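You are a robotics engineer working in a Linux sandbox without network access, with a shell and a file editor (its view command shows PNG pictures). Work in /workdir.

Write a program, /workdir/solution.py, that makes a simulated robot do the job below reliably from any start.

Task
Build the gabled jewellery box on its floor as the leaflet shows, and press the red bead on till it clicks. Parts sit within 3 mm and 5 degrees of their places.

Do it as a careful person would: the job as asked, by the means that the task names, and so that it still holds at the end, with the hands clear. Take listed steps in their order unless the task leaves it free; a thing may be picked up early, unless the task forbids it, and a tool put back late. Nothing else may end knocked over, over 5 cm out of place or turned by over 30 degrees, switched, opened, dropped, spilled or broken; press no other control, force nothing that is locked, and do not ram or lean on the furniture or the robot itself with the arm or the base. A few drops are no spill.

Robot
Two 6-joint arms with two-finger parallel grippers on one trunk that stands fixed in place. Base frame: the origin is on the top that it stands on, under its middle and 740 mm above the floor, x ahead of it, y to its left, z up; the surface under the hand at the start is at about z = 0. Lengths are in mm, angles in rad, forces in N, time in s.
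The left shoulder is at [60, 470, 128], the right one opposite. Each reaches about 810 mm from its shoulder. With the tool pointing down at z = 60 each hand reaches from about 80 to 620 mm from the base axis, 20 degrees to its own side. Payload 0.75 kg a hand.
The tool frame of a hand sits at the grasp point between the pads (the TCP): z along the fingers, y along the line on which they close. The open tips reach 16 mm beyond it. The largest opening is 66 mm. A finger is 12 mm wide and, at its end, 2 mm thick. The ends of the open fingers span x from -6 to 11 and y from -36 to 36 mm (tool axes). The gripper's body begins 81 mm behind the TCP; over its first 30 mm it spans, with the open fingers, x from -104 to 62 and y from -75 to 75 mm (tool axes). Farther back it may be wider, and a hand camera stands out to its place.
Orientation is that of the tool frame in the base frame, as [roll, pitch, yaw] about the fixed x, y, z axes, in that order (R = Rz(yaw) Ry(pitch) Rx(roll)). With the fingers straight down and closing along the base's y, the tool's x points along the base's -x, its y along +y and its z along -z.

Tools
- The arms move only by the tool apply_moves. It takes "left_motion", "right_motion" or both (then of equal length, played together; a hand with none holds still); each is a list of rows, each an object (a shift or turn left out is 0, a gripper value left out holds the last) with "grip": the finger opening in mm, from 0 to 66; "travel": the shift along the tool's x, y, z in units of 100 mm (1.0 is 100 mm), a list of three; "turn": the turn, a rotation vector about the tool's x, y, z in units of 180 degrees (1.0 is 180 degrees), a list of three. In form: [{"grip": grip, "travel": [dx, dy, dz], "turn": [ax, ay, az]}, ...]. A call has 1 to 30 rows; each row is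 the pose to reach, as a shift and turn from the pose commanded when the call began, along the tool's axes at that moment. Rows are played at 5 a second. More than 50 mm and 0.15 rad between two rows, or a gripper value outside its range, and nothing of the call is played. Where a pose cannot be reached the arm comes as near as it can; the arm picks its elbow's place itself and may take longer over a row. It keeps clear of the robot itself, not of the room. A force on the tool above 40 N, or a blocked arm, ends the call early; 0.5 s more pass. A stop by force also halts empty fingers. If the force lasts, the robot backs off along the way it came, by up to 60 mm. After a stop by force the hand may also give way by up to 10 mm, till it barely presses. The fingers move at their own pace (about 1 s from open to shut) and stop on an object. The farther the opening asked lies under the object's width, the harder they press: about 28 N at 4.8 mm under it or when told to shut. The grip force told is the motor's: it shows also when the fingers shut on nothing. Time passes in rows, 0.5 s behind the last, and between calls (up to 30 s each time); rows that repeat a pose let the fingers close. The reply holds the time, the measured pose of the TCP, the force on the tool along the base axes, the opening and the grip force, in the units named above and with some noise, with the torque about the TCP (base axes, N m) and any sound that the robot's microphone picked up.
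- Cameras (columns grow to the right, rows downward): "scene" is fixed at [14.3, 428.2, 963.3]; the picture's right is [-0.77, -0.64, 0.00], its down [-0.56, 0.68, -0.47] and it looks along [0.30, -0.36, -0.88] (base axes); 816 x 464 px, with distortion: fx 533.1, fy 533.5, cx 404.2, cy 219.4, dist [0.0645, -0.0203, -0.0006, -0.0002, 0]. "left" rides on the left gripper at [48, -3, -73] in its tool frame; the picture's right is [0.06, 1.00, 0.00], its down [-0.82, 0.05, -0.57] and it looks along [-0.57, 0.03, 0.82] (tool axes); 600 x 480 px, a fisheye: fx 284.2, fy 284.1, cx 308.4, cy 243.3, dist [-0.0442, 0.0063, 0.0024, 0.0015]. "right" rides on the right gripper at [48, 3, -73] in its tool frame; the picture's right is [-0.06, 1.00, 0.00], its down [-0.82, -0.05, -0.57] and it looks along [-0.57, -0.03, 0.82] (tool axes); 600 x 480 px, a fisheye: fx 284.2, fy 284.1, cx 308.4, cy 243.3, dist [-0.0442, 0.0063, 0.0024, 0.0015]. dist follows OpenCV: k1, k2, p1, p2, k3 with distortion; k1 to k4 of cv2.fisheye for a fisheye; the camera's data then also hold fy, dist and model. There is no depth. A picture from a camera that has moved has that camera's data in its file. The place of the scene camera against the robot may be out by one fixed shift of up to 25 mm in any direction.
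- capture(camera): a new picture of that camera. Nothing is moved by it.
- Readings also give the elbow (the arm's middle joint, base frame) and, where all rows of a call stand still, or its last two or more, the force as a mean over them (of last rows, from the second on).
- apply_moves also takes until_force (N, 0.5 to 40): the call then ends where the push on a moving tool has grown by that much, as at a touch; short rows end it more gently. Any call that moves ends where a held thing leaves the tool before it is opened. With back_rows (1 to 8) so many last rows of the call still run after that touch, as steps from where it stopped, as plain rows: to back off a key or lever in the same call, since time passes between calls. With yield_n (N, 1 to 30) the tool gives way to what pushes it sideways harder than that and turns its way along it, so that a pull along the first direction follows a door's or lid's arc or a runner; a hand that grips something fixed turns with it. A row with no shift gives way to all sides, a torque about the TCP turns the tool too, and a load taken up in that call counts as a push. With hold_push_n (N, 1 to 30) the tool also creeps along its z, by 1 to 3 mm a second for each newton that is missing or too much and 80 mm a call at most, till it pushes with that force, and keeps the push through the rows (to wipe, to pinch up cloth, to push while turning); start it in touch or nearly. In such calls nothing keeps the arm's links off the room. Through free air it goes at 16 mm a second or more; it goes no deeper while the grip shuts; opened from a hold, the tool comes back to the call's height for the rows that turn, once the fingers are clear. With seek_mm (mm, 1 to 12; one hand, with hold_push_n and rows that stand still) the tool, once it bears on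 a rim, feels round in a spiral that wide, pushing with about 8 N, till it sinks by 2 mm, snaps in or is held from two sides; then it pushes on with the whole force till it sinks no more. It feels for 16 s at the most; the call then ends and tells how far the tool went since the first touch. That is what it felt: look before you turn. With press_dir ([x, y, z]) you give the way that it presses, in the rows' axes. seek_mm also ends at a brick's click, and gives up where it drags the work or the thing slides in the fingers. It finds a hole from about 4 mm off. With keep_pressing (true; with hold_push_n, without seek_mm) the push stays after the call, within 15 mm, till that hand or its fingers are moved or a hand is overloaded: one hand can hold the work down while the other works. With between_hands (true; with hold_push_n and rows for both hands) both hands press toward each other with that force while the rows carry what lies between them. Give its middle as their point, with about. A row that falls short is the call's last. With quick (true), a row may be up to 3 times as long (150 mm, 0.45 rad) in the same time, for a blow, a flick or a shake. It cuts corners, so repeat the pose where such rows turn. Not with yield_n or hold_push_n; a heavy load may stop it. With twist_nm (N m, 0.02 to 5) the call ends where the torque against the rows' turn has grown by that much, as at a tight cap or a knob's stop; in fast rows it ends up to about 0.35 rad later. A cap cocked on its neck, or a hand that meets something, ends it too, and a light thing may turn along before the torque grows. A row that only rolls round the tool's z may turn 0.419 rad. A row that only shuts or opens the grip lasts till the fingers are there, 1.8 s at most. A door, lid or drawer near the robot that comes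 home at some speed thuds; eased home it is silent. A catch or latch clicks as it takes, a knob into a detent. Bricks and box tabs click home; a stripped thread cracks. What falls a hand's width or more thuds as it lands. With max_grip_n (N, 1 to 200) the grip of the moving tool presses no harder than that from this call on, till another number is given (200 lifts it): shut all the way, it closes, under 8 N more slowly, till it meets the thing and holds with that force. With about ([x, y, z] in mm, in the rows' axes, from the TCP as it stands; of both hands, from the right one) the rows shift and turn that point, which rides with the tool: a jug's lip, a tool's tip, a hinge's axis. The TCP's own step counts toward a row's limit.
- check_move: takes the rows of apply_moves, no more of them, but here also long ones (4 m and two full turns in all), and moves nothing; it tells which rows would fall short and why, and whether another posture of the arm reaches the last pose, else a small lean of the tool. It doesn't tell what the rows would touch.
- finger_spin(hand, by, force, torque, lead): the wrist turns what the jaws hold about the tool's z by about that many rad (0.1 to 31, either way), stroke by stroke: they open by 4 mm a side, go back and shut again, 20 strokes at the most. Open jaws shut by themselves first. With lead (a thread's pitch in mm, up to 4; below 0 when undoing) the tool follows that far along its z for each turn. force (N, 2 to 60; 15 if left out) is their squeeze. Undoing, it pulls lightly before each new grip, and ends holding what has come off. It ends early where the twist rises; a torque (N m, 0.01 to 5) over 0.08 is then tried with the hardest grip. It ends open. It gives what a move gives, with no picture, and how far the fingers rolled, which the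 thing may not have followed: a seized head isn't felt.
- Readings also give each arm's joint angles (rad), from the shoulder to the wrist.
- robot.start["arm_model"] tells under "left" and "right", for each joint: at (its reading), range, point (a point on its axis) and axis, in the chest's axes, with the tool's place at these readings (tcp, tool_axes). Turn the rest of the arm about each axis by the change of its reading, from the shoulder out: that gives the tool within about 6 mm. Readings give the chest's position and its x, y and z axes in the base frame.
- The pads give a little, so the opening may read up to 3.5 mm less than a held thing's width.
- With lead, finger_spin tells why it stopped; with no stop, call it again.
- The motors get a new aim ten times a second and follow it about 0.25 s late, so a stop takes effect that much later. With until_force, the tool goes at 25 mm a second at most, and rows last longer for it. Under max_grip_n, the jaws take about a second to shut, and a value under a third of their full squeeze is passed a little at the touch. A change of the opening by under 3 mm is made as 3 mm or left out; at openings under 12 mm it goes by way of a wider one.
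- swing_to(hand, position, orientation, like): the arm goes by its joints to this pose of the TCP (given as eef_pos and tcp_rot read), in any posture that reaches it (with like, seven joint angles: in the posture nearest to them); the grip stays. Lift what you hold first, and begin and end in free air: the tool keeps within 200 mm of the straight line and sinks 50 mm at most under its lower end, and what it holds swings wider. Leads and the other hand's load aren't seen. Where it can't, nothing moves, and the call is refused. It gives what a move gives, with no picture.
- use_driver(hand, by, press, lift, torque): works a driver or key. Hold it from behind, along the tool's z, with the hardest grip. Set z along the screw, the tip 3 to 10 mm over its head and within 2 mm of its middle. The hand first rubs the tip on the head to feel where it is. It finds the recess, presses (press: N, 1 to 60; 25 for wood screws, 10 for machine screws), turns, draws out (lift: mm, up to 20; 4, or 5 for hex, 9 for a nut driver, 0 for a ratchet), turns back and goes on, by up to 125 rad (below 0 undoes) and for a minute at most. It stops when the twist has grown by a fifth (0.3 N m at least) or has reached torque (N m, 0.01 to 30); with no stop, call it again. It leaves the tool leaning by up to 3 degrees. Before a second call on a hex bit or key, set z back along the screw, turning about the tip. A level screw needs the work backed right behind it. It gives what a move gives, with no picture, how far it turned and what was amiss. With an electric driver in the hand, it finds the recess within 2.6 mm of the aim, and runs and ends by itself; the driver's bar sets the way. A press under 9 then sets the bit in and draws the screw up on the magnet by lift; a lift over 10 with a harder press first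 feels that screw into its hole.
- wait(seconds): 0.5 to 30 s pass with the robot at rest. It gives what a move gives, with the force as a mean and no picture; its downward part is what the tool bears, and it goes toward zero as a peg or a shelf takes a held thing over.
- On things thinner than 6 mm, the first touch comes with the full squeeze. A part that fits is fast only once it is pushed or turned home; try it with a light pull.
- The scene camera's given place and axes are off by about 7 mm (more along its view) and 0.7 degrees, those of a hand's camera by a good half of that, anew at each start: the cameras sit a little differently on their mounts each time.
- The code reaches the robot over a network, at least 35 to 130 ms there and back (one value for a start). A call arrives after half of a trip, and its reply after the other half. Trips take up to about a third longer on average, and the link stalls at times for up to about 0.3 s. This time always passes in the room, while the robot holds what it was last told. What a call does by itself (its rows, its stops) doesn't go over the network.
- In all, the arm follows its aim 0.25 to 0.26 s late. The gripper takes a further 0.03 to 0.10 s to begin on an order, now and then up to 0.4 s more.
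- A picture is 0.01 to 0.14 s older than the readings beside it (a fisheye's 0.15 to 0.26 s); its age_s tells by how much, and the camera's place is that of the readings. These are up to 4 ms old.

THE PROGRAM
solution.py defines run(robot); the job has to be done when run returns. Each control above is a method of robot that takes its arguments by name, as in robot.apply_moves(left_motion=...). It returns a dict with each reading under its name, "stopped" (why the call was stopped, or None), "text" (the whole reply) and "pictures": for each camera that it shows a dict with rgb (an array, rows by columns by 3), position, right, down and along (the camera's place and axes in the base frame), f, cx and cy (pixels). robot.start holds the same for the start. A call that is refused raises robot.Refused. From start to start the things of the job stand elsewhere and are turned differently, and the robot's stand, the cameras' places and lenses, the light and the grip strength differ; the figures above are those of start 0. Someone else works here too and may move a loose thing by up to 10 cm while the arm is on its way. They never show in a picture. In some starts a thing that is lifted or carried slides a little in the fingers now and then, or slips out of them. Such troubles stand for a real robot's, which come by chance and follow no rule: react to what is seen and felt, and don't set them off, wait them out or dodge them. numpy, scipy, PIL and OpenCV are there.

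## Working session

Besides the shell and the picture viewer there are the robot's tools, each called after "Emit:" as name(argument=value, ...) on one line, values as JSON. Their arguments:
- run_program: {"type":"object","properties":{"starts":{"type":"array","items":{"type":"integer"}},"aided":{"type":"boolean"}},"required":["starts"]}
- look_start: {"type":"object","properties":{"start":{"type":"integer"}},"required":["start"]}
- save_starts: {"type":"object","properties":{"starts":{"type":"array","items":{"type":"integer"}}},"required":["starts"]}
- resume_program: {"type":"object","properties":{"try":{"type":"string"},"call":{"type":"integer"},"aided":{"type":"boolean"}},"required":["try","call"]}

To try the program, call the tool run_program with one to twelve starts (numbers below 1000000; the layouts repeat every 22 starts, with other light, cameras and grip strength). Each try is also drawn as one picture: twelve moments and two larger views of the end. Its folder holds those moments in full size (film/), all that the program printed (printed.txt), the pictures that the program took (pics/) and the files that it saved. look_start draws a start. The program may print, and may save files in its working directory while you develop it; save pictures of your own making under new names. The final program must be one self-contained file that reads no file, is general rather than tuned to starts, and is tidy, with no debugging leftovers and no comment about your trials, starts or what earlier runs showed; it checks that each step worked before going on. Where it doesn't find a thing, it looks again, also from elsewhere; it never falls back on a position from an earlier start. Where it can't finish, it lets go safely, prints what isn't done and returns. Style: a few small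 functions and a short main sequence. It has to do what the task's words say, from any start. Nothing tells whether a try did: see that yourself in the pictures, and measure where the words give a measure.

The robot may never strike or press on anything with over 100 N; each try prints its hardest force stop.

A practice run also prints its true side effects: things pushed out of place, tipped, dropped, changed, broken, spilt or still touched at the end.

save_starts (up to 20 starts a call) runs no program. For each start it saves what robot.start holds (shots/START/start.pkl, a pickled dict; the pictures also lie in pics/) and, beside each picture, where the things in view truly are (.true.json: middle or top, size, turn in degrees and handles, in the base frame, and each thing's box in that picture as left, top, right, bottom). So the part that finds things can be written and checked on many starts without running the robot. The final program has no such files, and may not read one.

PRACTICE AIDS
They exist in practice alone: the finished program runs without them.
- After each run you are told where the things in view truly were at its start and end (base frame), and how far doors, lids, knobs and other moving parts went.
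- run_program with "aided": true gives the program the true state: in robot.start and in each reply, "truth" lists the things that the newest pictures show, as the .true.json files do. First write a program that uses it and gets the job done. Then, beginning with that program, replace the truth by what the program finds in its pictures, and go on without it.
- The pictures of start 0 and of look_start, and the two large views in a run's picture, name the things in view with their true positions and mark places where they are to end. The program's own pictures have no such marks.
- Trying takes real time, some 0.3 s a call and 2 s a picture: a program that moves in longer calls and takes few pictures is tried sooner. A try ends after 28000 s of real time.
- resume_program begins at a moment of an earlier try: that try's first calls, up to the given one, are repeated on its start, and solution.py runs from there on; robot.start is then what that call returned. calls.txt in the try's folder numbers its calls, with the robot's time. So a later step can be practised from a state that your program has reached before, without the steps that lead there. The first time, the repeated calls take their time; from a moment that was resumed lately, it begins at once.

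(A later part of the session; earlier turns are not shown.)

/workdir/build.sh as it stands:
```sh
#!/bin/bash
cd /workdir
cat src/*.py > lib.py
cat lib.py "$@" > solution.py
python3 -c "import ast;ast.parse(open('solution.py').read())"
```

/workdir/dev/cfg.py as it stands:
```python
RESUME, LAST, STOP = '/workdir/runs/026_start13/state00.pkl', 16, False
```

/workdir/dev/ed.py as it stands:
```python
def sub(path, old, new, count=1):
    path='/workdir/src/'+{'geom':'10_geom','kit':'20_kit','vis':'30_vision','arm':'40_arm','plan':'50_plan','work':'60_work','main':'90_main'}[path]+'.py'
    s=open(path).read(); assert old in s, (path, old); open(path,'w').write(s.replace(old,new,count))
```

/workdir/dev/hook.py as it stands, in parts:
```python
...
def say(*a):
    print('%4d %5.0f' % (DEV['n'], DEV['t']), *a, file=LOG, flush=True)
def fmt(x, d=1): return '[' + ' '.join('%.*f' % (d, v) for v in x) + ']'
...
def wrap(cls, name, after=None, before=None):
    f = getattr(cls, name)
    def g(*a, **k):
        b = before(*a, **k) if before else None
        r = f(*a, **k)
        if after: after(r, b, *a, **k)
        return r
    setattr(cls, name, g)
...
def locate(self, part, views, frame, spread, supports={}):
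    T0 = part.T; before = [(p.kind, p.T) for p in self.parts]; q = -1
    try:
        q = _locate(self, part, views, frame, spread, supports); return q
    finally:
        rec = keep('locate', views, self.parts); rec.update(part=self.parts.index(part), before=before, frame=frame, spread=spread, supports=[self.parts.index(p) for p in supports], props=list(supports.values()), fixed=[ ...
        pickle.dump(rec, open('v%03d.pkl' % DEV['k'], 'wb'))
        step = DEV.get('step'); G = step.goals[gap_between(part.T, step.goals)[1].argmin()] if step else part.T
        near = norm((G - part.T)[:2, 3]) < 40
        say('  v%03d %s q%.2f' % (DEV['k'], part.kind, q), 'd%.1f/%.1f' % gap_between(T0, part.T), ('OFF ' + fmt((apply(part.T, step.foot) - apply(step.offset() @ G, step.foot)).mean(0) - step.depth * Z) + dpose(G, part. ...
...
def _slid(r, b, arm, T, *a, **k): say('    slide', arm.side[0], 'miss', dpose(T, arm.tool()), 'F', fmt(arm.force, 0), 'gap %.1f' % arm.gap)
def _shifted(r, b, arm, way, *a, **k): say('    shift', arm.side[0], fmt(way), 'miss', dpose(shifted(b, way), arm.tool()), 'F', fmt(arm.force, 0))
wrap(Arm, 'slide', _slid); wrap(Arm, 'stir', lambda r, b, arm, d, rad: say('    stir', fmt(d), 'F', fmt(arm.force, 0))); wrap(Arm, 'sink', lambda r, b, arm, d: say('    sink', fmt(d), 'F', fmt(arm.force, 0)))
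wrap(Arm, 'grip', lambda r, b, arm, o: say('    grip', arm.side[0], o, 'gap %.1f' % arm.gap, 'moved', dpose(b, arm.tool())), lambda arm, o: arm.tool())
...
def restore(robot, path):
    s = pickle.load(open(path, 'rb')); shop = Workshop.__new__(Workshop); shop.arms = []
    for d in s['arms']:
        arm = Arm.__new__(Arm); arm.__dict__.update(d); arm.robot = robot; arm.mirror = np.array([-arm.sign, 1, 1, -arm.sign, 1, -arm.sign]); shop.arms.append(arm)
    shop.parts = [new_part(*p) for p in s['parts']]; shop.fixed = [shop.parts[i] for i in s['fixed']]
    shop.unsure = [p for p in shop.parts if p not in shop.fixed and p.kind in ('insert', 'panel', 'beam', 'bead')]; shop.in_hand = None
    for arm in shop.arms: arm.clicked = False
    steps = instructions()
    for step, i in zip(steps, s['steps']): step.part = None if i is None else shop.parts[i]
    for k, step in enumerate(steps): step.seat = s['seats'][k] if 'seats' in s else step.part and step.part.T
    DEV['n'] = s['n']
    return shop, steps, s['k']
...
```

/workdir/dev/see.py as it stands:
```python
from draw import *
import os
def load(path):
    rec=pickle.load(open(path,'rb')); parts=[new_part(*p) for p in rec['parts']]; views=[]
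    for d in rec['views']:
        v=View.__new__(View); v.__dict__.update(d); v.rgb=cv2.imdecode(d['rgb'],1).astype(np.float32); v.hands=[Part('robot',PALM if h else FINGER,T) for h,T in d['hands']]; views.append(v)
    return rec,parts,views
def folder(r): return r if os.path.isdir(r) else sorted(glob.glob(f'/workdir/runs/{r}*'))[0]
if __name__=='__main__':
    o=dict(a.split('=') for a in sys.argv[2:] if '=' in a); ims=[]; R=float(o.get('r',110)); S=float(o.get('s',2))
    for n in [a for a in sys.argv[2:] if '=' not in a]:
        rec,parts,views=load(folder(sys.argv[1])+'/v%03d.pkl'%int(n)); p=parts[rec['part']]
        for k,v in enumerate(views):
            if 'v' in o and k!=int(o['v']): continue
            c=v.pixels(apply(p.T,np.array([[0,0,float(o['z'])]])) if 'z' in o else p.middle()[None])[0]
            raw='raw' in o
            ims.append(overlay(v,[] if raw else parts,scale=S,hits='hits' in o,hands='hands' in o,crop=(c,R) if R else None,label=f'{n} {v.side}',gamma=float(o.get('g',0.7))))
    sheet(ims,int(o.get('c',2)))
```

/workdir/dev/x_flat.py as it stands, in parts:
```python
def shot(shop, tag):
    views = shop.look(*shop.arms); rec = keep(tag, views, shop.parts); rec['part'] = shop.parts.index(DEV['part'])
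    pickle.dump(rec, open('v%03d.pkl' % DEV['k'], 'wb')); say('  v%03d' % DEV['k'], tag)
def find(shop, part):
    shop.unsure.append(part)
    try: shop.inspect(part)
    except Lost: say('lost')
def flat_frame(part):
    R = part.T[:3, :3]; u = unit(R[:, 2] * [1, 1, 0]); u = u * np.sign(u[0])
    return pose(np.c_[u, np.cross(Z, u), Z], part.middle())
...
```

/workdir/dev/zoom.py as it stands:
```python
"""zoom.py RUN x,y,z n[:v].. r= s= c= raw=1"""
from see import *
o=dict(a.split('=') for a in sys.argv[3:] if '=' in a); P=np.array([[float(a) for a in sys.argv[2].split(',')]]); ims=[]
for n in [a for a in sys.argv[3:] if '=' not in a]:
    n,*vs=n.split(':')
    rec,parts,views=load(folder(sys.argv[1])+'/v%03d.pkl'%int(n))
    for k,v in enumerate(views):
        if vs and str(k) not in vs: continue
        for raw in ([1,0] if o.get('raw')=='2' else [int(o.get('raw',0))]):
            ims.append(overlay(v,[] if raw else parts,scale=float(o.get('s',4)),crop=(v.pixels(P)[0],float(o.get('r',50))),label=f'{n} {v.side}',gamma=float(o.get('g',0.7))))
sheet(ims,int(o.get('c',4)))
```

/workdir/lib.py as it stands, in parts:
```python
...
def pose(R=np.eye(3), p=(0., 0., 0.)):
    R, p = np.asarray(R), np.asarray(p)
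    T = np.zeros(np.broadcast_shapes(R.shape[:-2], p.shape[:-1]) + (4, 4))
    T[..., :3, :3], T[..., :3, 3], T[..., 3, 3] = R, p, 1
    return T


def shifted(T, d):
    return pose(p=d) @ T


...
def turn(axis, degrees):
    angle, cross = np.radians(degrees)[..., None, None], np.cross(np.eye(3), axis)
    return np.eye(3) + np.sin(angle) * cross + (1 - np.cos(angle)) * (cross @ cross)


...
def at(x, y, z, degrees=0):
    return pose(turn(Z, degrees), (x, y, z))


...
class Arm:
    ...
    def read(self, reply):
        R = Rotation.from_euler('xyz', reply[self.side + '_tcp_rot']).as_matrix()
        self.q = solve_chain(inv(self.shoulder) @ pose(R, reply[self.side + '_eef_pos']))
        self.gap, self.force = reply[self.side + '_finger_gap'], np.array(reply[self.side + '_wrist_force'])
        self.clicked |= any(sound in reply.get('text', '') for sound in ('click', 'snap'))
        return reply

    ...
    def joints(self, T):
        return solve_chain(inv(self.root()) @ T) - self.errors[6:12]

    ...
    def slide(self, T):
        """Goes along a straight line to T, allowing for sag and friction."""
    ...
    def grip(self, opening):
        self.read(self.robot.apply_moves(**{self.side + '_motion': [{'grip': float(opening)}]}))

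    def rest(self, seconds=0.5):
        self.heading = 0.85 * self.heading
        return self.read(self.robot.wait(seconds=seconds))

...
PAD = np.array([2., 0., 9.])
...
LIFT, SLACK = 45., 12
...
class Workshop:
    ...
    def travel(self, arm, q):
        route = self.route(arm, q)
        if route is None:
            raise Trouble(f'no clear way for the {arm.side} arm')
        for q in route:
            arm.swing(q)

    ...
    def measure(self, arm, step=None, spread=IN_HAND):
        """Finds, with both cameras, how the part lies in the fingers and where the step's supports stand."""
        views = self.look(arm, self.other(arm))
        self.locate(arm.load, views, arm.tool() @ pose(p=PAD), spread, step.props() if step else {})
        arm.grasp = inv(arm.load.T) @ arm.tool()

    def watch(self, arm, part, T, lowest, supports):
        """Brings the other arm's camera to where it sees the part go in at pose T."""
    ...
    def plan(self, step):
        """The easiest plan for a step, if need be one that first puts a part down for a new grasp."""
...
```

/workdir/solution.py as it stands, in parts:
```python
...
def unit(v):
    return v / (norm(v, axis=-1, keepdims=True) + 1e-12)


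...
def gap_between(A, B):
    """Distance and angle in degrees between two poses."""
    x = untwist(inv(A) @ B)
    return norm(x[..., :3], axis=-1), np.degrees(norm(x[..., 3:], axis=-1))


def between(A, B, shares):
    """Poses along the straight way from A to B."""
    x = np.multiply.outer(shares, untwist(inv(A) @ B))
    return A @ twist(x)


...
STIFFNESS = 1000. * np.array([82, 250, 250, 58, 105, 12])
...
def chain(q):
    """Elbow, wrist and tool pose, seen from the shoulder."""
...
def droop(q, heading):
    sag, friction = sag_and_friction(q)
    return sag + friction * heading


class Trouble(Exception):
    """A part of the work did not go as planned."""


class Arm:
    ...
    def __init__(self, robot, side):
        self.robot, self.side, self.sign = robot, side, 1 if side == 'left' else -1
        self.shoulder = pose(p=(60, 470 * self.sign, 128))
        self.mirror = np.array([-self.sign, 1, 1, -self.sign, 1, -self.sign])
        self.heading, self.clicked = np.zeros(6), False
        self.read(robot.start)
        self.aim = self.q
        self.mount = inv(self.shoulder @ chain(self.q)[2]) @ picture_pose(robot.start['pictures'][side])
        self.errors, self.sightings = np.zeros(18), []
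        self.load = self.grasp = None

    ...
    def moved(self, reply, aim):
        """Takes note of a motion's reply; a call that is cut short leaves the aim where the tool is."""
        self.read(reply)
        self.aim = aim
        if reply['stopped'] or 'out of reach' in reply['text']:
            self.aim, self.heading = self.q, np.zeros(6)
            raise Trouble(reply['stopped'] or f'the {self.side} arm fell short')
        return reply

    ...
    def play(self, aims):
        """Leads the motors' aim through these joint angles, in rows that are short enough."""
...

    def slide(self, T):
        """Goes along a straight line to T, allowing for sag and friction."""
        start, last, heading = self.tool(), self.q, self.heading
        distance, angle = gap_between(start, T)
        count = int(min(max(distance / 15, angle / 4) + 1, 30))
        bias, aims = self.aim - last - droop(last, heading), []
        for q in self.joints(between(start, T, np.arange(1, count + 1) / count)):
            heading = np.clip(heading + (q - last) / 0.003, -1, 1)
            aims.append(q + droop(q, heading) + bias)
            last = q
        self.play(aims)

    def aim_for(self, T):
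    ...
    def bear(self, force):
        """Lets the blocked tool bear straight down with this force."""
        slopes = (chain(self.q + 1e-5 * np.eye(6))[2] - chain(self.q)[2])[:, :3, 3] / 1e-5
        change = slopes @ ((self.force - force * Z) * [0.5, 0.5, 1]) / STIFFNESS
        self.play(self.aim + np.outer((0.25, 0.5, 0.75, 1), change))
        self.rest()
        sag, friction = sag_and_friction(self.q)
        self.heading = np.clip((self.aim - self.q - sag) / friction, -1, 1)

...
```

Emit:
resume_program(try="026_start13", call=46)

```text
start 13: the program crashed; ended at 73 s after 4 calls; force stops 0; side effects: none; picture: runs/031_start13/film.png
truly, at the start (base frame, mm): grooved post middle [434.0, 312.0, 60.0], turned -90.0 degrees; grooved post middle [376.0, 312.0, 60.0], turned -90.0 degrees; grooved post middle [318.0, 312.0, 60.0], turned -90.0 degrees; grooved post middle [260.0, 312.0, 60.0], turned -90.0 degrees; long wall middle [264.0, -275.0, 50.0], turned -90.0 degrees; short wall middle [264.0, -422.0, 50.0], turned -90.0 degrees; long wall middle [206.0, -275.0, 50.0], turned -90.0 degrees; short wall middle [206.0, -422.0, 50.0], turned -90.0 degrees; ring insert middle [416.0, -275.0, 38.0], turned -90.0 degrees; eaves frame middle [412.0, 170.0, 24.0], turned -90.0 degrees; pointed gable middle [334.0, -422.0, 45.0], turned -90.0 degrees; pointed gable middle [409.0, -422.0, 45.0], turned -90.0 degrees; roof panel middle [303.0, 170.0, 25.0], turned -90.0 degrees; roof panel middle [215.0, 170.0, 25.0], turned -90.0 degrees; ridge beam middle [140.0, -35.0, 11.0], turned 76.0 degrees; ridge bead middle [112.0, 123.0, 8.0], turned -144.0 degrees
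truly, at the end (base frame, mm): grooved post middle [434.0, 312.0, 60.0], turned -90.0 degrees; grooved post middle [376.0, 312.0, 60.0], turned -90.0 degrees; grooved post middle [318.0, 312.0, 60.0], turned -90.0 degrees; grooved post middle [260.0, 312.0, 60.0], turned -90.0 degrees; long wall middle [264.0, -275.0, 50.0], turned -90.0 degrees; short wall middle [264.0, -422.0, 50.0], turned -90.0 degrees; long wall middle [206.0, -275.0, 50.0], turned -90.0 degrees; short wall middle [206.0, -422.0, 50.0], turned -90.0 degrees; ring insert middle [416.0, -275.0, 38.0], turned -90.0 degrees; eaves frame middle [412.0, 170.0, 24.0], turned -90.0 degrees; pointed gable middle [334.0, -422.0, 45.0], turned -90.0 degrees; pointed gable middle [409.0, -422.0, 45.0], turned -90.0 degrees; roof panel middle [303.0, 170.0, 25.0], turned -90.0 degrees; roof panel middle [215.0, 170.0, 25.0], turned -90.0 degrees; ridge beam middle [140.0, -35.0, 11.0], turned 76.0 degrees; ridge bead middle [112.0, 123.0, 8.0], turned -144.0 degrees
Traceback (most recent call last):
  File "solution.py", line 1615, in run
    shop.take(plan); shop.travel(arm, arm.joints(shifted(plan.goal @ arm.grasp, LIFT * Z))); arm.slide(plan.goal @ arm.grasp)
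    ~~~~~~~~~^^^^^^
  File "solution.py", line 1519, in g
    r = f(*a, **k)
  File "solution.py", line 1325, in take
    self.locate(part, self.look(arm), own_frame(part), AT_REST)
    ~~~~~~~~~~~^^^^^^^^^^^^^^^^^^^^^^^^^^^^^^^^^^^^^^^^^^^^^^^^
  File "solution.py", line 1538, in locate
    say('  v%03d %s q%.2f' % (DEV['k'], part.kind, q), 'd%.1f/%.1f' % gap_between(T0, part.T), ('OFF ' + fmt((apply(part.T, step.foot) - apply(step.offset() @ G, step.foot)).mean(0) - step.depth * Z) + dpose(G, part.T).split(']')[1] + ']') if near else '', ' '.join('%.2f/%.1f' % (v.match, gap_between(v.expected, v.T)[0]) for v in views))
                                                                                                                            ^^^^^^^^^
AttributeError: 'NoneType' object has no attribute 'foot'
```

```bash
cd /workdir && sed -i 's/near = norm((G - part.T)\[:2, 3\]) < 40/near = step and norm((G - part.T)[:2, 3]) < 40/' dev/hook.py && ./build.sh dev/cfg.py dev/hook.py dev/x_flat.py
```

```text
(no output)
```

Emit:
resume_program(try="026_start13", call=46)

```text
start 13: the program ran to its end; ended at 289 s after 160 calls; force stops 0; side effects: none; picture: runs/032_start13/film.png
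truly, at the start (base frame, mm): grooved post middle [434.0, 312.0, 60.0], turned -90.0 degrees; grooved post middle [376.0, 312.0, 60.0], turned -90.0 degrees; grooved post middle [318.0, 312.0, 60.0], turned -90.0 degrees; grooved post middle [260.0, 312.0, 60.0], turned -90.0 degrees; long wall middle [264.0, -275.0, 50.0], turned -90.0 degrees; short wall middle [264.0, -422.0, 50.0], turned -90.0 degrees; long wall middle [206.0, -275.0, 50.0], turned -90.0 degrees; short wall middle [206.0, -422.0, 50.0], turned -90.0 degrees; ring insert middle [416.0, -275.0, 38.0], turned -90.0 degrees; eaves frame middle [412.0, 170.0, 24.0], turned -90.0 degrees; pointed gable middle [334.0, -422.0, 45.0], turned -90.0 degrees; pointed gable middle [409.0, -422.0, 45.0], turned -90.0 degrees; roof panel middle [303.0, 170.0, 25.0], turned -90.0 degrees; roof panel middle [215.0, 170.0, 25.0], turned -90.0 degrees; ridge beam middle [140.0, -35.0, 11.0], turned 76.0 degrees; ridge bead middle [112.0, 123.0, 8.0], turned -144.0 degrees
truly, at the end (base frame, mm): grooved post middle [434.0, 312.0, 60.0], turned -90.0 degrees; grooved post middle [376.0, 312.0, 60.0], turned -90.0 degrees; grooved post middle [318.0, 312.0, 60.0], turned -90.0 degrees; grooved post middle [260.0, 312.0, 60.0], turned -90.0 degrees; long wall middle [264.0, -275.0, 50.0], turned -90.0 degrees; short wall middle [264.0, -422.0, 50.0], turned -90.0 degrees; long wall middle [239.0, -76.0, 24.0], turned -55.0 degrees; short wall middle [206.0, -422.0, 50.0], turned -90.0 degrees; ring insert middle [416.0, -275.0, 38.0], turned -90.0 degrees; eaves frame middle [412.0, 170.0, 24.0], turned -90.0 degrees; pointed gable middle [334.0, -422.0, 45.0], turned -90.0 degrees; pointed gable middle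 [409.0, -422.0, 45.0], turned -90.0 degrees; roof panel middle [303.0, 170.0, 25.0], turned -90.0 degrees; roof panel middle [215.0, 170.0, 25.0], turned -90.0 degrees; ridge beam middle [140.0, -35.0, 11.0], turned 76.0 degrees; ridge bead middle [112.0, 123.0, 8.0], turned -144.0 degrees
```

```bash
cd /workdir && SKIP=xxx W=150 dev/lg 032
```

```text
46 TAKE long wall right [-133 -205 12] az90 t20 -> [-150 -20 13] az90 t20 cost 0.00 cpu 1
47 grip r 17 gap 16.8 moved [-0.4 -0.6 0.6][0.2 -0.2 -0.1]
50 v001 q0.95 d0.4/0.2  0.90/0.6
51 slide r miss [-1.6 1.0 0.2][0.2 0.2 0.5] F [-1 1 3] gap 16.8
52 slide r miss [1.0 -0.5 0.4][0.0 -0.1 -0.2] F [-0 1 3] gap 16.8
53 grip r 0 gap 4.2 moved [0.1 0.0 -0.5][0.2 0.1 -0.3]
54 slide r miss [0.7 -1.5 -0.9][-0.6 -0.0 -0.1] F [0 -0 -4] gap 4.2
56 slide r miss [-1.3 1.0 0.4][-0.1 0.4 -0.1] F [-1 0 2] gap 4.2
57 slide r miss [2.1 -1.4 0.3][0.2 -0.6 -0.3] F [-4 -3 2] gap 4.2
58 grip r 30 gap 30.2 moved [-0.1 0.3 -0.2][-0.1 0.3 0.3]
59 slide r miss [1.7 -1.0 -0.2][-0.5 -0.5 -0.3] F [0 0 -3] gap 30.2
60 grip r 66 gap 66.1 moved [-0.2 0.2 2.1][0.1 -0.0 0.3]
74 v002 INSPECT q0.70 [-105.6 -20.6 14.9] [-1.00 0.01 -0.00] gain 42660/0 cpu 10
75 grip r 55 gap 54.9 moved [0.9 0.2 0.2][-0.0 -0.2 0.1]
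78 slide r miss [0.1 1.0 0.5][-0.2 0.0 0.1] F [-0 1 4] gap 54.9
79 slide r miss [-0.5 1.1 5.8][0.3 0.0 -0.0] F [0 2 15] gap 55.4
80 F [-0.5  1.4 14.1]
80 want [-115.4 4.4 14.9] [0.94 0.33 0.00]
81 slide r miss [3.1 -3.2 -0.2][-0.0 -0.0 -0.9] F [-4 -11 11] gap 56.0
82 F [-2.8 -9.3 11.1]
83 slide r miss [-2.9 1.0 -7.0][-0.3 0.2 0.4] F [-0 -0 -3] gap 54.9
84 grip r 66 gap 66.1 moved [0.2 0.2 0.4][-0.1 -0.1 0.1]
97 v003 INSPECT q0.72 [-103.7 0.5 15.0] [-1.00 -0.01 0.00] gain 46672/0 cpu 21
97 got [-103.7 0.5 15.0] [1.00 0.01 -0.00]
98 grip r 55 gap 54.9 moved [-0.6 -0.7 -0.5][-0.3 0.2 -0.1]
100 slide r miss [2.2 -0.4 1.1][0.2 -0.4 0.0] F [0 0 2] gap 54.9
101 slide r miss [0.1 0.8 5.4][0.1 0.2 0.0] F [-0 -2 13] gap 54.3
102 F [ 0.8 -1.5 13.4]
102 want [-98.5 -24.5 15.0] [0.94 -0.33 0.00]
103 slide r miss [-2.8 4.8 1.0][1.1 -0.3 0.4] F [3 6 4] gap 54.6
104 F [2.9 5.7 3.5]
105 slide r miss [0.4 -5.2 -8.1][-1.3 0.6 -0.5] F [-0 0 -3] gap 54.9
106 grip r 66 gap 66.1 moved [-0.1 0.3 0.4][-0.0 -0.1 -0.0]
118 v004 INSPECT q0.81 [-108.5 -16.3 14.8] [1.00 -0.04 -0.00] gain 45370/0 cpu 33
118 got [-108.5 -16.3 14.8] [1.00 -0.04 -0.00]
119 grip r 62 gap 61.9 moved [-1.3 -1.5 -1.7][-0.3 0.5 0.1]
124 slide r miss [-1.3 -0.8 -0.0][-0.1 0.1 0.0] F [0 -0 2] gap 61.9
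125 slide r miss [0.4 -0.2 0.5][-0.1 -0.2 0.1] F [-0 -0 8] gap 61.9
128 v005 corner open
130 gap 6.7 9.4
133 v006 corner shut
135 slide r miss [-7.4 5.8 -1.1][0.4 0.6 0.6] F [1 -0 -4] gap 61.6
137 grip r 66 gap 65.5 moved [-0.2 0.5 0.7][0.2 0.1 0.1]
150 v007 INSPECT q0.70 [-103.0 -2.5 14.9] [1.00 -0.00 0.00] gain 43463/0 cpu 49
150 tool [-0.97 -0.00 -0.26] [0.26 0.00 -0.97]
151 grip r 50 gap 49.6 moved [-1.0 -1.0 -1.4][-0.3 0.4 0.1]
155 slide r miss [-0.5 0.2 0.9][-0.2 -0.1 0.3] F [1 0 2] gap 49.6
156 slide r miss [-0.4 0.6 0.1][0.2 -0.0 -0.1] F [-1 1 6] gap 49.6
159 v008 behind
160 slide r miss [-3.9 1.3 0.1][0.2 0.3 -0.3] F [-4 -6 2] gap 50.1
161 F [-4.7 -5.1  2.2]
164 v009 pushed
165 slide r miss [-0.8 0.7 -1.7][-0.4 0.3 0.1] F [-3 -0 -3] gap 49.8
168 v010 arc 10
169 slide r miss [1.3 -0.2 -0.1][0.1 -0.4 -0.0] F [-0 0 -4] gap 49.8
172 v011 arc 20
173 slide r miss [0.5 -0.7 -1.5][0.2 0.1 -0.2] F [-1 1 -3] gap 49.8
176 v012 arc 30
177 slide r miss [-1.3 -0.1 -0.8][0.1 -0.2 0.2] F [-2 0 -4] gap 49.8
180 v013 arc 40
181 slide r miss [-5.8 0.8 -0.1][-0.1 0.3 0.5] F [-4 -3 -4] gap 50.1
184 v014 arc 50
185 slide r miss [-9.4 2.7 -2.6][-0.2 0.6 1.0] F [-8 -7 -0] gap 50.7
188 v015 arc 60
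189 slide r miss [9.8 -4.3 1.4][-0.3 -0.8 -1.0] F [-2 -6 -1] gap 49.8
192 v016 arc 70
193 slide r miss [-2.7 2.7 0.5][0.4 -0.1 0.3] F [-2 -7 -0] gap 49.6
196 v017 arc 78
197 grip r 25 gap 24.6 moved [-0.5 0.6 -0.3][0.1 0.2 0.0]
198 slide r miss [0.9 -1.7 -0.2][0.0 0.1 0.6] F [3 6 -1] gap 24.6
201 v018 half
202 grip r 0 gap 0.0 moved [-0.7 0.1 0.4][-0.1 -0.2 -0.1]
203 slide r miss [-1.2 -0.6 -0.0][-0.0 0.3 -0.3] F [-0 1 -4] gap 0.0
206 v019 lifted
```

```bash
cd /workdir/dev && python3 zoom.py 032 -110,-5,35 6:0 8:0 9:0 10:0 11:0 12:0 13:0 14:0 15:0 16:0 17:0 18:0 raw=1 r=130 s=1.4 c=4
```

```text
(no output)
```

View /workdir/my/a.png

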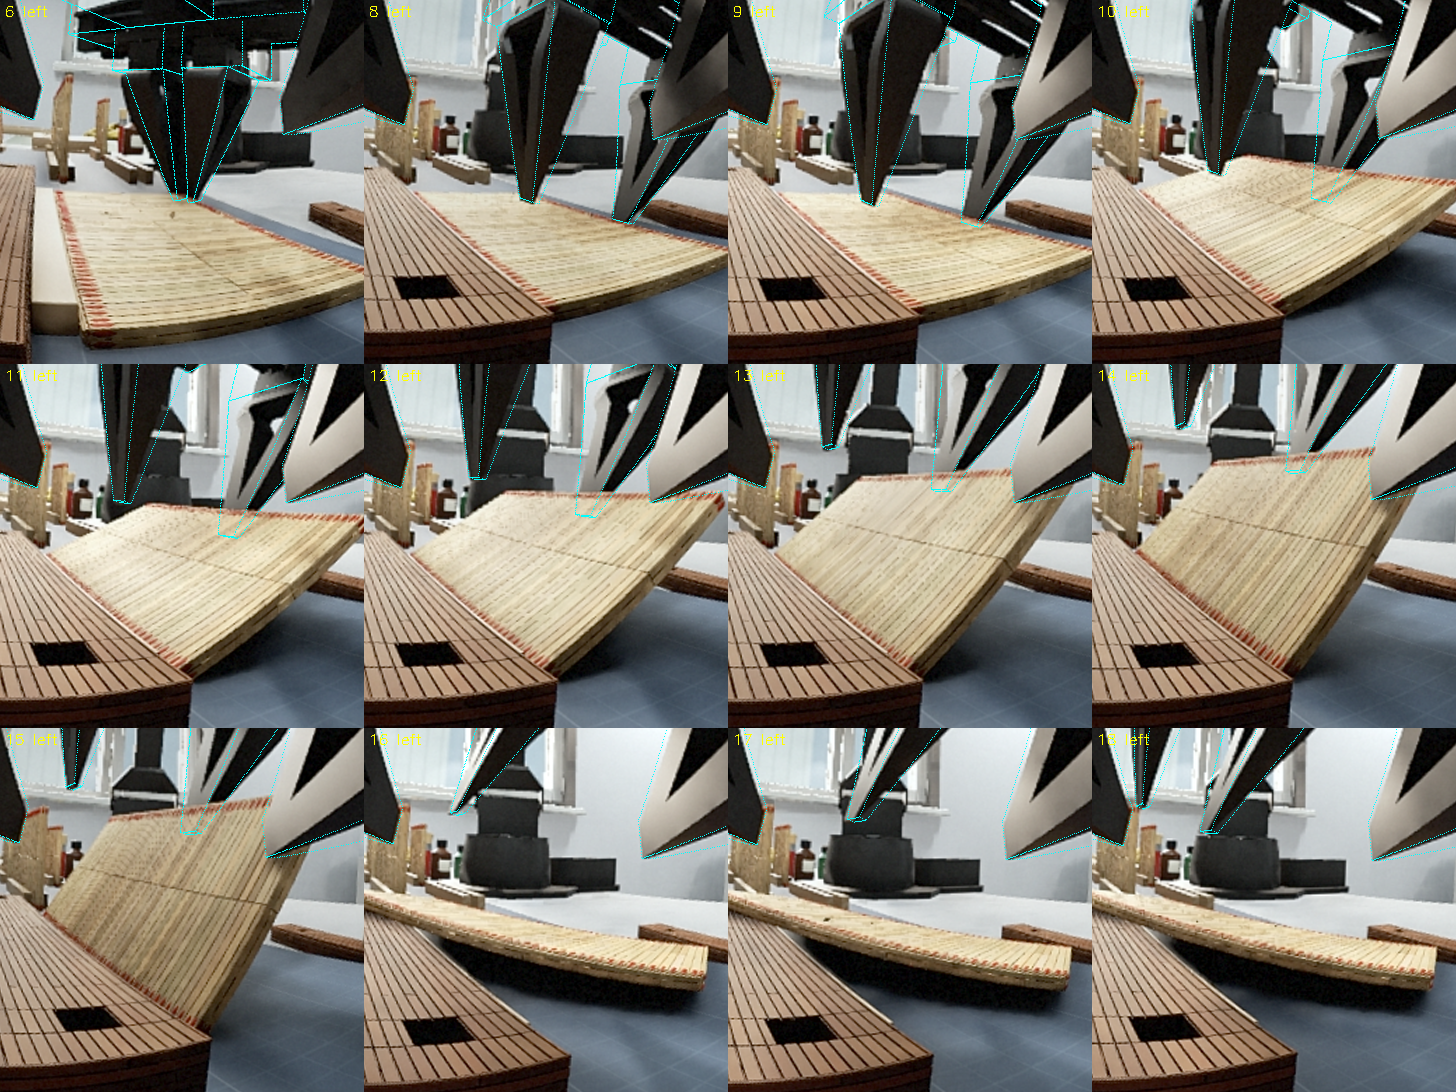

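```bash
cd /workdir
python3 - <<'EOF'
s=open('dev/x_flat.py').read()
s=s[:s.index("    # drag")]+'''    for trial, (move, top) in enumerate(((at(-28, 10, 0, 20), 72), (at(-25, -10, 0, -25), 65))):
        if trial:
            shop.travel(arm, arm.joints(shifted(plan.goal @ arm.grasp, LIFT * Z))); arm.slide(plan.goal @ arm.grasp)
            arm.slide(plan.goal @ pose(turn(Y, 35)) @ arm.grasp); arm.grip(30); arm.load = shop.in_hand = None; arm.slide(shifted(arm.tool(), 60 * Z))
            part.T = pose(turn(Y, 90), (-148, -20, 14.5)); find(shop, part)
        for leg in range(2):
            F = flat_frame(part); G = at(-112, 0, F[2, 3]) @ move if leg == 0 else at(-65.5 - 37.5 - 5, 0, F[2, 3])
            T = F @ pose(down(Y), 2.5 * Z) @ pose(p=(-2, 0, -16))
            arm.grip(55); shop.travel(arm, arm.joints(shifted(T, 40 * Z))); arm.slide(shifted(T, 10 * Z)); arm.slide(shifted(T, -2.5 * Z)); arm.rest(); say('F', arm.force)
            say('want', fmt(G[:3, 3]), fmt(G[:3, 0], 2))
            arm.slide(G @ inv(F) @ arm.tool()); arm.rest(); say('F', arm.force); arm.slide(shifted(arm.tool(), 45 * Z))
            part.T = G @ inv(F) @ part.T; find(shop, part); say('got', fmt(flat_frame(part)[:3, 3]), fmt(flat_frame(part)[:3, 0], 2))
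        F = flat_frame(part); y0 = F[1, 3]
        def tool(x, z, alpha, gap): return pose(down(X, -alpha) @ turn(Z, 180), (x, y0, z)) @ pose(p=(-2, gap / 2 + 2.5, -16))
        def arc(th, alpha, gap, r=72.5):
            t = np.radians(th); return tool(-65.5 - r * np.cos(t) - 2.5 * np.sin(t), 12 + r * np.sin(t) + 2.5 * np.cos(t), alpha, gap)
        x0 = F[0, 3] - 37.5 - 8; arm.grip(0)
        shop.travel(arm, arm.joints(tool(x0, 55, 25, 0))); watch(); arm.slide(tool(x0, 24, 25, 0)); arm.slide(tool(x0, 13.5, 25, 0)); shot(shop, 'behind')
        try:
            arm.slide(arc(0, 25, 0, 71)); arm.rest(); say('F', arm.force); shot(shop, 'pushed')
            for th in (8, 16, 24, 32, 40):
                arm.slide(arc(th, 25 + th / 2, 0))
            shot(shop, 'arc 40'); arm.grip(28); shot(shop, 'opened')
            for th in np.linspace(56, top, 3):
                arm.slide(arc(th, 48, 28))
            shot(shop, 'top'); arm.slide(arc(top, 48, 28, 79)); shot(shop, 'let fall')
            W = pose(turn(Y, -45), (-65.5 - 1.8, y0, 13.8)); g = pose(down(X) @ turn(Z, 180), (0, 0, 60)) @ pose(p=-PAD)
            arm.slide(W @ g); shot(shop, 'ready'); arm.grip(0); arm.load, arm.grasp = part, inv(W) @ arm.tool(); arm.slide(shifted(arm.tool(), (-10, 0, 30))); shot(shop, 'lifted')
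            shop.measure(arm, None, (4, 1, 4, 0.03, 0.1, 0.03))
        except Trouble as t: say(t)
        if arm.gap < 2: break
'''
open('dev/x_flat.py','w').write(s)
EOF
./build.sh dev/cfg.py dev/hook.py dev/x_flat.py; python3 - <<'EOF'
import sys; sys.path.insert(0,'/workdir')
from lib import *
def down(y, tilt=0, lean=0): return np.c_[np.cross(y, -Z), y, -Z] @ turn(X, tilt) @ turn(Y, lean)
print((down(X,-45)@turn(Z,180)).round(2)); print((turn(Y,-45)@down(X)@turn(Z,180)).round(2))
EOF
```

```text
[[ 0.   -0.71  0.71]
 [-1.   -0.    0.  ]
 [ 0.   -0.71 -0.71]]
[[ 0.   -0.71  0.71]
 [-1.   -0.    0.  ]
 [ 0.   -0.71 -0.71]]
```

Emit:
resume_program(try="026_start13", call=46)

```text
start 13: the program ran to its end; ended at 230 s after 123 calls; force stops 0; side effects: none; picture: runs/033_start13/film.png
truly, at the start (base frame, mm): grooved post middle [434.0, 312.0, 60.0], turned -90.0 degrees; grooved post middle [376.0, 312.0, 60.0], turned -90.0 degrees; grooved post middle [318.0, 312.0, 60.0], turned -90.0 degrees; grooved post middle [260.0, 312.0, 60.0], turned -90.0 degrees; long wall middle [264.0, -275.0, 50.0], turned -90.0 degrees; short wall middle [264.0, -422.0, 50.0], turned -90.0 degrees; long wall middle [206.0, -275.0, 50.0], turned -90.0 degrees; short wall middle [206.0, -422.0, 50.0], turned -90.0 degrees; ring insert middle [416.0, -275.0, 38.0], turned -90.0 degrees; eaves frame middle [412.0, 170.0, 24.0], turned -90.0 degrees; pointed gable middle [334.0, -422.0, 45.0], turned -90.0 degrees; pointed gable middle [409.0, -422.0, 45.0], turned -90.0 degrees; roof panel middle [303.0, 170.0, 25.0], turned -90.0 degrees; roof panel middle [215.0, 170.0, 25.0], turned -90.0 degrees; ridge beam middle [140.0, -35.0, 11.0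], turned 76.0 degrees; ridge bead middle [112.0, 123.0, 8.0], turned -144.0 degrees
truly, at the end (base frame, mm): grooved post middle [376.0, 312.0, 60.0], turned -90.0 degrees; grooved post middle [318.0, 312.0, 60.0], turned -90.0 degrees; grooved post middle [260.0, 312.0, 60.0], turned -90.0 degrees; long wall middle [264.0, -275.0, 50.0], turned -90.0 degrees; short wall middle [264.0, -422.0, 50.0], turned -90.0 degrees; long wall middle [236.0, -67.0, 15.0], turned -90.0 degrees; short wall middle [206.0, -422.0, 50.0], turned -90.0 degrees; ring insert middle [416.0, -275.0, 38.0], turned -90.0 degrees; eaves frame middle [412.0, 170.0, 24.0], turned -90.0 degrees; pointed gable middle [334.0, -422.0, 45.0], turned -90.0 degrees; pointed gable middle [409.0, -422.0, 45.0], turned -90.0 degrees; roof panel middle [303.0, 170.0, 25.0], turned -90.0 degrees; roof panel middle [215.0, 170.0, 25.0], turned -90.0 degrees; ridge beam middle [140.0, -35.0, 11.0], turned 76.0 degrees; jewellery kit board middle [324.0, -70.0, 12.0], turned -90.0 degrees; jewellery box floor middle [339.0, -70.0, 20.0], turned -90.0 degrees
```

```bash
cd /workdir && SKIP="grip r 66" W=130 dev/lg 033 | tail -n +12
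```

```text
74 v002 INSPECT q0.73 [-104.9 -22.2 14.9] [-1.00 -0.01 0.00] gain 42449/0 cpu 13
75 grip r 55 gap 54.9 moved [0.8 0.0 0.0][-0.0 -0.1 -0.0]
78 slide r miss [-1.3 1.3 0.9][0.0 0.2 -0.1] F [0 0 2] gap 54.9
79 slide r miss [-0.7 0.7 3.5][0.1 -0.1 0.0] F [-1 1 13] gap 55.2
80 F [-0.1  0.6 12.1]
80 want [-140.0 10.0 14.9] [0.94 0.34 0.00]
81 slide r miss [7.0 -2.5 -0.2][0.0 -0.4 -1.1] F [-0 -6 7] gap 55.4
82 F [-0.2 -7.   5.8]
83 slide r miss [-5.2 -0.4 -4.7][-0.4 0.1 1.0] F [-0 -0 -3] gap 54.9
98 v003 INSPECT q0.81 [-130.3 5.8 14.8] [0.98 0.20 0.00] gain 45641/0 cpu 22
98 got [-130.3 5.8 14.8] [0.98 0.20 0.00]
99 grip r 55 gap 54.9 moved [0.2 0.1 -0.5][-0.0 0.0 0.0]
101 slide r miss [0.8 -0.1 1.9][0.3 -0.0 0.1] F [-0 0 2] gap 54.9
102 slide r miss [1.0 -0.7 3.7][0.2 -0.3 0.2] F [0 -2 9] gap 55.2
103 F [-0.2 -3.   8.9]
103 want [-108.0 0.0 14.8] [1.00 0.00 0.00]
104 slide r miss [-5.5 4.6 -0.1][0.3 0.2 0.6] F [-4 -5 8] gap 54.9
105 F [-4.8 -5.2  6.3]
106 slide r miss [5.7 -4.7 -6.4][-0.7 0.1 -0.9] F [-0 0 -4] gap 54.9
119 v004 INSPECT q0.79 [-116.4 4.6 15.0] [0.99 0.13 -0.00] gain 45145/0 cpu 32
119 got [-116.4 4.6 15.0] [0.99 0.13 -0.00]
120 grip r 0 gap 0.0 moved [-0.4 0.7 -0.0][0.1 -0.1 -0.1]
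126 slide r miss [-1.2 0.1 -0.1][0.1 0.1 -0.0] F [0 1 3] gap 0.0
127 slide r miss [-1.0 -0.3 0.8][-0.0 0.2 -0.0] F [-2 -1 8] gap 0.0
130 v005 behind
131 slide r miss [-3.1 1.1 0.3][0.2 0.3 -0.2] F [-5 -6 2] gap 0.0
132 F [-3.9 -5.2  1.9]
135 v006 pushed
136 slide r miss [-0.2 0.2 -0.4][-0.1 -0.3 0.4] F [1 6 -1] gap 0.0
137 slide r miss [4.2 -2.2 -0.3][-0.3 0.0 -0.8] F [1 6 -3] gap 0.0
138 slide r miss [0.0 0.2 0.2][-0.0 0.1 0.0] F [1 5 -1] gap 0.0
139 slide r miss [0.2 -0.2 1.2][-0.0 -0.0 -0.2] F [1 0 -2] gap 0.0
140 slide r miss [-1.0 2.0 -1.6][0.2 -0.1 0.2] F [-0 0 2] gap 0.0
143 v007 arc 40
144 grip r 28 gap 28.0 moved [0.2 -1.6 -1.4][-0.6 -0.2 -0.2]
147 v008 opened
148 slide r miss [-0.3 1.5 -0.1][0.5 0.5 0.0] F [1 2 2] gap 28.0
149 slide r miss [0.9 -0.7 1.6][0.0 -0.1 -0.1] F [1 5 -3] gap 28.0
150 slide r miss [0.7 0.8 1.9][0.2 0.1 -0.0] F [-1 0 -3] gap 28.0
153 v009 top
154 slide r miss [-2.0 1.8 -0.3][0.3 -0.3 0.3] F [1 3 -4] gap 28.0
157 v010 let fall
158 slide r miss [-0.4 -3.1 -3.3][-0.8 0.1 0.1] F [0 -0 2] gap 28.0
161 v011 ready
162 grip r 0 gap 0.0 moved [-0.3 -0.5 -1.1][0.2 0.0 -0.2]
163 slide r miss [0.8 0.5 3.3][0.4 -0.1 -0.2] F [0 0 -4] gap 0.0
166 v012 lifted
169 v013 q-1.00 d0.0/0.0  0.54/0.5 0.46/1.1
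169 the long wall is not where it was
```

```bash
cd /workdir/dev && python3 zoom.py 033 -125,5,30 5:0 6:0 7:0 8:0 raw=1 r=90 s=2.2 c=4
```

```text
(no output)
```

View /workdir/my/a.png

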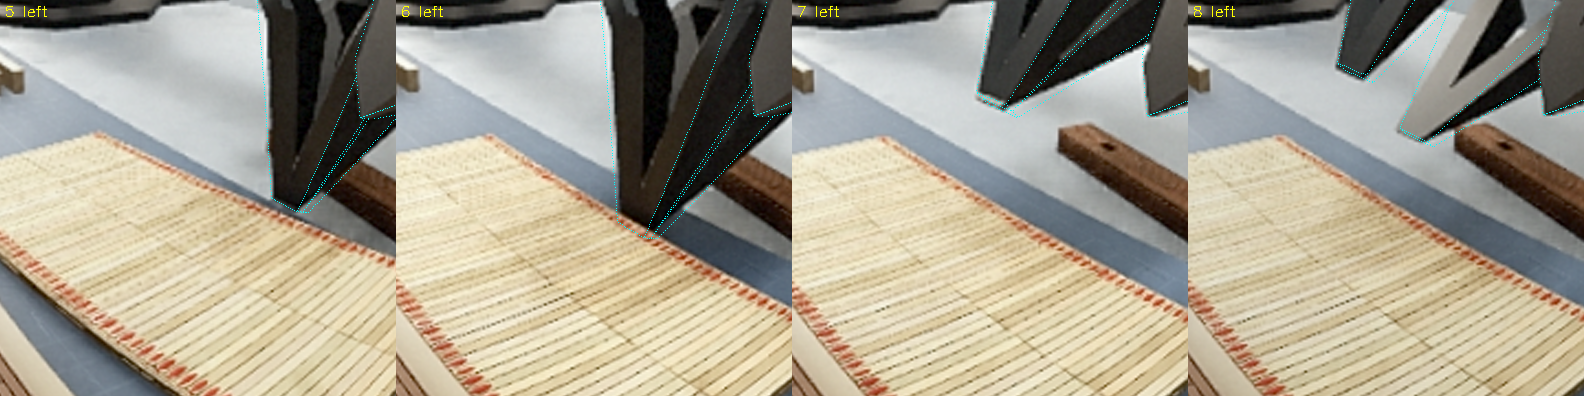

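```bash
cd /workdir/dev && python3 - <<'EOF'
from ed import sub
sub('arm','''    def slide(self, T):
        """Goes along a straight line to T, allowing for sag and friction."""
        start, last, heading = self.tool(), self.q, self.heading
        distance, angle = gap_between(start, T)
        count = int(min(max(distance / 15, angle / 4) + 1, 30))
        bias, aims = self.aim - last - droop(last, heading), []
        for q in self.joints(between(start, T, np.arange(1, count + 1) / count)):
            heading = np.clip(heading + (q - last) / 0.003, -1, 1)
            aims.append(q + droop(q, heading) + bias)
            last = q
        self.play(aims)
''','''    def follow(self, poses, pushes=0):
        """Goes through poses, allowing for sag and friction, and for the forces with which the tool is to push."""
        last, heading, aims = self.q, self.heading, []
        if not self.pushing:
            self.bias = self.aim - last - droop(last, heading)
        for q, push in zip(self.joints(poses), np.broadcast_to(pushes, (len(poses), 3))):
            heading = np.clip(heading + (q - last) / 0.003, -1, 1)
            aims.append(q + droop(q, heading) + self.bias + give(q, push))
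            last = q
        self.pushing = np.any(push)
        self.play(aims)

    def slide(self, T, push=0):
        """Goes along a straight line to T."""
        distance, angle = gap_between(self.tool(), T)
        count = int(min(max(distance / 15, angle / 4) + 1, 30))
        self.follow(between(self.tool(), T, np.arange(1, count + 1) / count), push)
''')
sub('arm','''        slopes = (chain(self.q + 1e-5 * np.eye(6))[2] - chain(self.q)[2])[:, :3, 3] / 1e-5
        change = slopes @ ((self.force - force * Z) * [0.5, 0.5, 1]) / STIFFNESS
''','''        change = give(self.q, (self.force - force * Z) * [0.5, 0.5, 1])
''')
sub('arm','''class Trouble(Exception):''','''def give(q, force):
    """How far the motors' aim has to lie beyond q for the tool to push with a force."""
    slopes = (chain(q + 1e-5 * np.eye(6))[2] - chain(q)[2])[:, :3, 3] / 1e-5
    return slopes @ force / STIFFNESS


class Trouble(Exception):''')
sub('arm',"self.heading, self.clicked = np.zeros(6), False","self.heading, self.bias, self.pushing, self.clicked = np.zeros(6), 0, False, False")
sub('arm',"self.aim, self.heading = self.q, np.zeros(6)\n","self.aim, self.heading, self.pushing = self.q, np.zeros(6), False\n")
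s=open('hook.py').read().replace("for arm in shop.arms: arm.clicked = False","for arm in shop.arms: arm.clicked = arm.pushing = False").replace("wrap(Arm, 'slide', _slid);","wrap(Arm, 'follow', lambda r, b, arm, P, *a: _slid(r, b, arm, P[-1]));"); open('hook.py','w').write(s)
s=open('x_flat.py').read()
s=s.replace("arm.slide(shifted(T, -2.5 * Z)); arm.rest()","arm.slide(T, -3 * Z); arm.rest()").replace("arm.slide(G @ inv(F) @ arm.tool()); arm.rest(); say('F', arm.force);","arm.slide(G @ inv(F) @ arm.tool(), -4 * Z + 3 * unit((G - F)[:3, 3])); arm.rest(); say('F', arm.force); arm.slide(arm.tool());")
s=s.replace("r=72.5","r=75")
s=s[:s.index("            arm.slide(arc(0, 25, 0, 71))")]+'''            along = lambda th: np.array([np.cos(np.radians(th)), 0, -np.sin(np.radians(th))])
            arm.slide(arc(0, 25, 0), 1 * X - 0.5 * Z); arm.slide(arc(0, 25, 0), 4 * X); arm.rest(); say('F', arm.force); shot(shop, 'pushed')
            ths = np.arange(0, 41, 4)
            arm.follow(np.array([arc(th, 25 + th / 2, 0) for th in ths]), np.array([4 * along(th) for th in ths]))
            shot(shop, 'arc 40'); arm.grip(28); shot(shop, 'opened')
            ths = np.linspace(52, top, 5)
            arm.follow(np.array([arc(th, 48, 28) for th in ths]), np.array([3 * along(th) for th in ths]))
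            shot(shop, 'top'); arm.slide(arc(top, 48, 28, 78)); shot(shop, 'let fall')
'''+s[s.index("            W = pose(turn(Y, -45)"):]
open('x_flat.py','w').write(s)
EOF
cd .. && ./build.sh dev/cfg.py dev/hook.py dev/x_flat.py && python3 -m py_compile solution.py
```

```text
(no output)
```

Emit:
resume_program(try="026_start13", call=46)

```text
start 13: the program crashed; ended at 195 s after 78 calls; force stops 1, the hardest at 93 N; side effects: jewel long is still touched; picture: runs/034_start13/film.png
truly, at the start (base frame, mm): grooved post middle [434.0, 312.0, 60.0], turned -90.0 degrees; grooved post middle [376.0, 312.0, 60.0], turned -90.0 degrees; grooved post middle [318.0, 312.0, 60.0], turned -90.0 degrees; grooved post middle [260.0, 312.0, 60.0], turned -90.0 degrees; long wall middle [264.0, -275.0, 50.0], turned -90.0 degrees; short wall middle [264.0, -422.0, 50.0], turned -90.0 degrees; long wall middle [206.0, -275.0, 50.0], turned -90.0 degrees; short wall middle [206.0, -422.0, 50.0], turned -90.0 degrees; ring insert middle [416.0, -275.0, 38.0], turned -90.0 degrees; eaves frame middle [412.0, 170.0, 24.0], turned -90.0 degrees; pointed gable middle [334.0, -422.0, 45.0], turned -90.0 degrees; pointed gable middle [409.0, -422.0, 45.0], turned -90.0 degrees; roof panel middle [303.0, 170.0, 25.0], turned -90.0 degrees; roof panel middle [215.0, 170.0, 25.0], turned -90.0 degrees; ridge beam middle [140.0, -35.0, 11.0], turned 76.0 degrees; ridge bead middle [112.0, 123.0, 8.0], turned -144.0 degrees
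truly, at the end (base frame, mm): grooved post middle [434.0, 312.0, 60.0], turned -90.0 degrees; grooved post middle [376.0, 312.0, 60.0], turned -90.0 degrees; grooved post middle [318.0, 312.0, 60.0], turned -90.0 degrees; grooved post middle [260.0, 312.0, 60.0], turned -90.0 degrees; long wall middle [264.0, -275.0, 50.0], turned -90.0 degrees; short wall middle [264.0, -422.0, 50.0], turned -90.0 degrees; long wall middle [234.0, -68.0, 15.0], turned -89.0 degrees; short wall middle [206.0, -422.0, 50.0], turned -90.0 degrees; ring insert middle [416.0, -275.0, 38.0], turned -90.0 degrees; eaves frame middle [412.0, 170.0, 24.0], turned -90.0 degrees; pointed gable middle [334.0, -422.0, 45.0], turned -90.0 degrees; pointed gable middle [409.0, -422.0, 45.0], turned -90.0 degrees; roof panel middle [303.0, 170.0, 25.0], turned -90.0 degrees; roof panel middle [215.0, 170.0, 25.0], turned -90.0 degrees; ridge beam middle [140.0, -35.0, 11.0], turned 76.0 degrees; ridge bead middle [112.0, 123.0, 8.0], turned -144.0 degrees
Traceback (most recent call last):
  File "solution.py", line 1648, in run
    shop.travel(arm, arm.joints(tool(x0, 55, 25, 0))); watch(); arm.slide(tool(x0, 24, 25, 0)); arm.slide(tool(x0, 13.5, 25, 0)); shot(shop, 'behind')
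    ~~~~~~~~~~~^^^^^^^^^^^^^^^^^^^^^^^^^^^^^^^^^^^^^^
  File "solution.py", line 1186, in travel
    arm.swing(q)
    ~~~~~~~~~^^^
  File "solution.py", line 869, in swing
    self.moved(reply, aim)
    ~~~~~~~~~~^^^^^^^^^^^^
  File "solution.py", line 1530, in g
    r = f(*a, **k)
  File "solution.py", line 813, in moved
    raise Trouble(reply['stopped'] or f'the {self.side} arm fell short')
<run_path>.Trouble: stopped (right hand): the force on the tool passed its limit at 93 N (the readings are from after the stop); the commanded pose is now the measured one
```

```bash
cd /workdir && SKIP="grip r [56]" W=110 dev/lg 034 | tail -n +12
```

```text
74 v002 INSPECT q0.70 [-106.3 -20.4 14.9] [1.00 -0.01 0.00] gain 42892/0 cpu 10
78 slide r miss [-0.1 0.8 1.1][0.1 -0.2 -0.0] F [0 -0 2] gap 54.9
79 slide r miss [-1.6 0.4 0.7][-0.0 0.4 -0.2] F [-0 -0 11] gap 54.3
80 F [-0.7 -1.7  9.1]
80 want [-140.0 10.0 14.9] [0.94 0.34 0.00]
81 slide r miss [-2.2 0.4 0.0][0.2 0.4 -0.4] F [-1 -6 7] gap 55.4
82 F [-0.9 -7.   5.9]
83 slide r miss [-0.1 -0.2 0.1][-0.0 0.1 0.1] F [-2 -5 1] gap 54.9
84 slide r miss [-0.0 -0.7 -4.6][-0.7 0.2 -0.1] F [1 1 -4] gap 54.9
99 v003 INSPECT q0.81 [-140.8 10.4 14.8] [0.96 0.27 0.00] gain 43746/0 cpu 19
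99 got [-140.8 10.4 14.8] [0.96 0.27 0.00]
102 slide r miss [0.9 -0.5 0.5][0.0 -0.1 0.1] F [-0 1 2] gap 54.9
103 slide r miss [0.5 -0.8 0.8][-0.4 0.1 0.1] F [-0 -1 10] gap 54.3
104 F [ 1.  -0.6 10.3]
104 want [-108.0 0.0 14.8] [1.00 0.00 0.00]
105 slide r miss [2.3 0.2 0.4][0.1 -0.1 0.3] F [-4 -4 4] gap 54.9
106 F [-4.7 -5.3  5.1]
107 slide r miss [0.1 0.1 0.1][-0.1 0.1 -0.1] F [-4 -7 2] gap 54.9
108 slide r miss [0.2 0.2 -3.7][-0.6 0.3 -0.0] F [-0 1 -3] gap 54.9
121 v004 INSPECT q0.72 [-104.6 1.8 15.0] [-1.00 -0.02 0.00] gain 43126/0 cpu 28
121 got [-104.6 1.8 15.0] [1.00 0.02 -0.00]
122 grip r 0 gap 0.0 moved [-0.2 0.8 0.1][0.2 -0.3 -0.1]
124 >> swing_to stopped (right hand): the force on the tool passed its limit at 93 N (the readings are from af
```

```bash
cd /workdir && tail -6 runs/034_start13/calls.txt | cut -c1-700; tail -2 runs/034_start13/log.txt | cut -c1-500; ls runs/034_start13/film; grep -n "swing_to" runs/033_start13/calls.txt | sed -n '22,26p' | cut -c1-400
```

```text
119 184.6 s swing_to
120 185.7 s wait
121 185.8 s capture
122 191.7 s apply_moves
123 193.9 s swing_to
124 195.3 s swing_to
 122   192     grip r 0 gap 0.0 moved [-0.2 0.8 0.1][0.2 -0.3 -0.1]
 124   195    >> swing_to stopped (right hand): the force on the tool passed its limit at 93 N (the readings are from after the stop); the commanded pose is now the measured one stops so far: 1, the hardest at 93 N | stopped (right hand): the force on the tool passed its limit at 93 N (the readings are from after the stop); the commanded pose is now the measured one
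00_66s.png
01_77s.png
02_82s.png
03_97s.png
04_103s.png
05_118s.png
06_125s.png
07_141s.png
08_148s.png
09_166s.png
10_176s.png
11_195s.png
64:64 96.7 s swing_to
65:65 98.4 s swing_to
66:66 100.0 s swing_to
67:67 101.0 s swing_to
70:70 105.3 s swing_to
```

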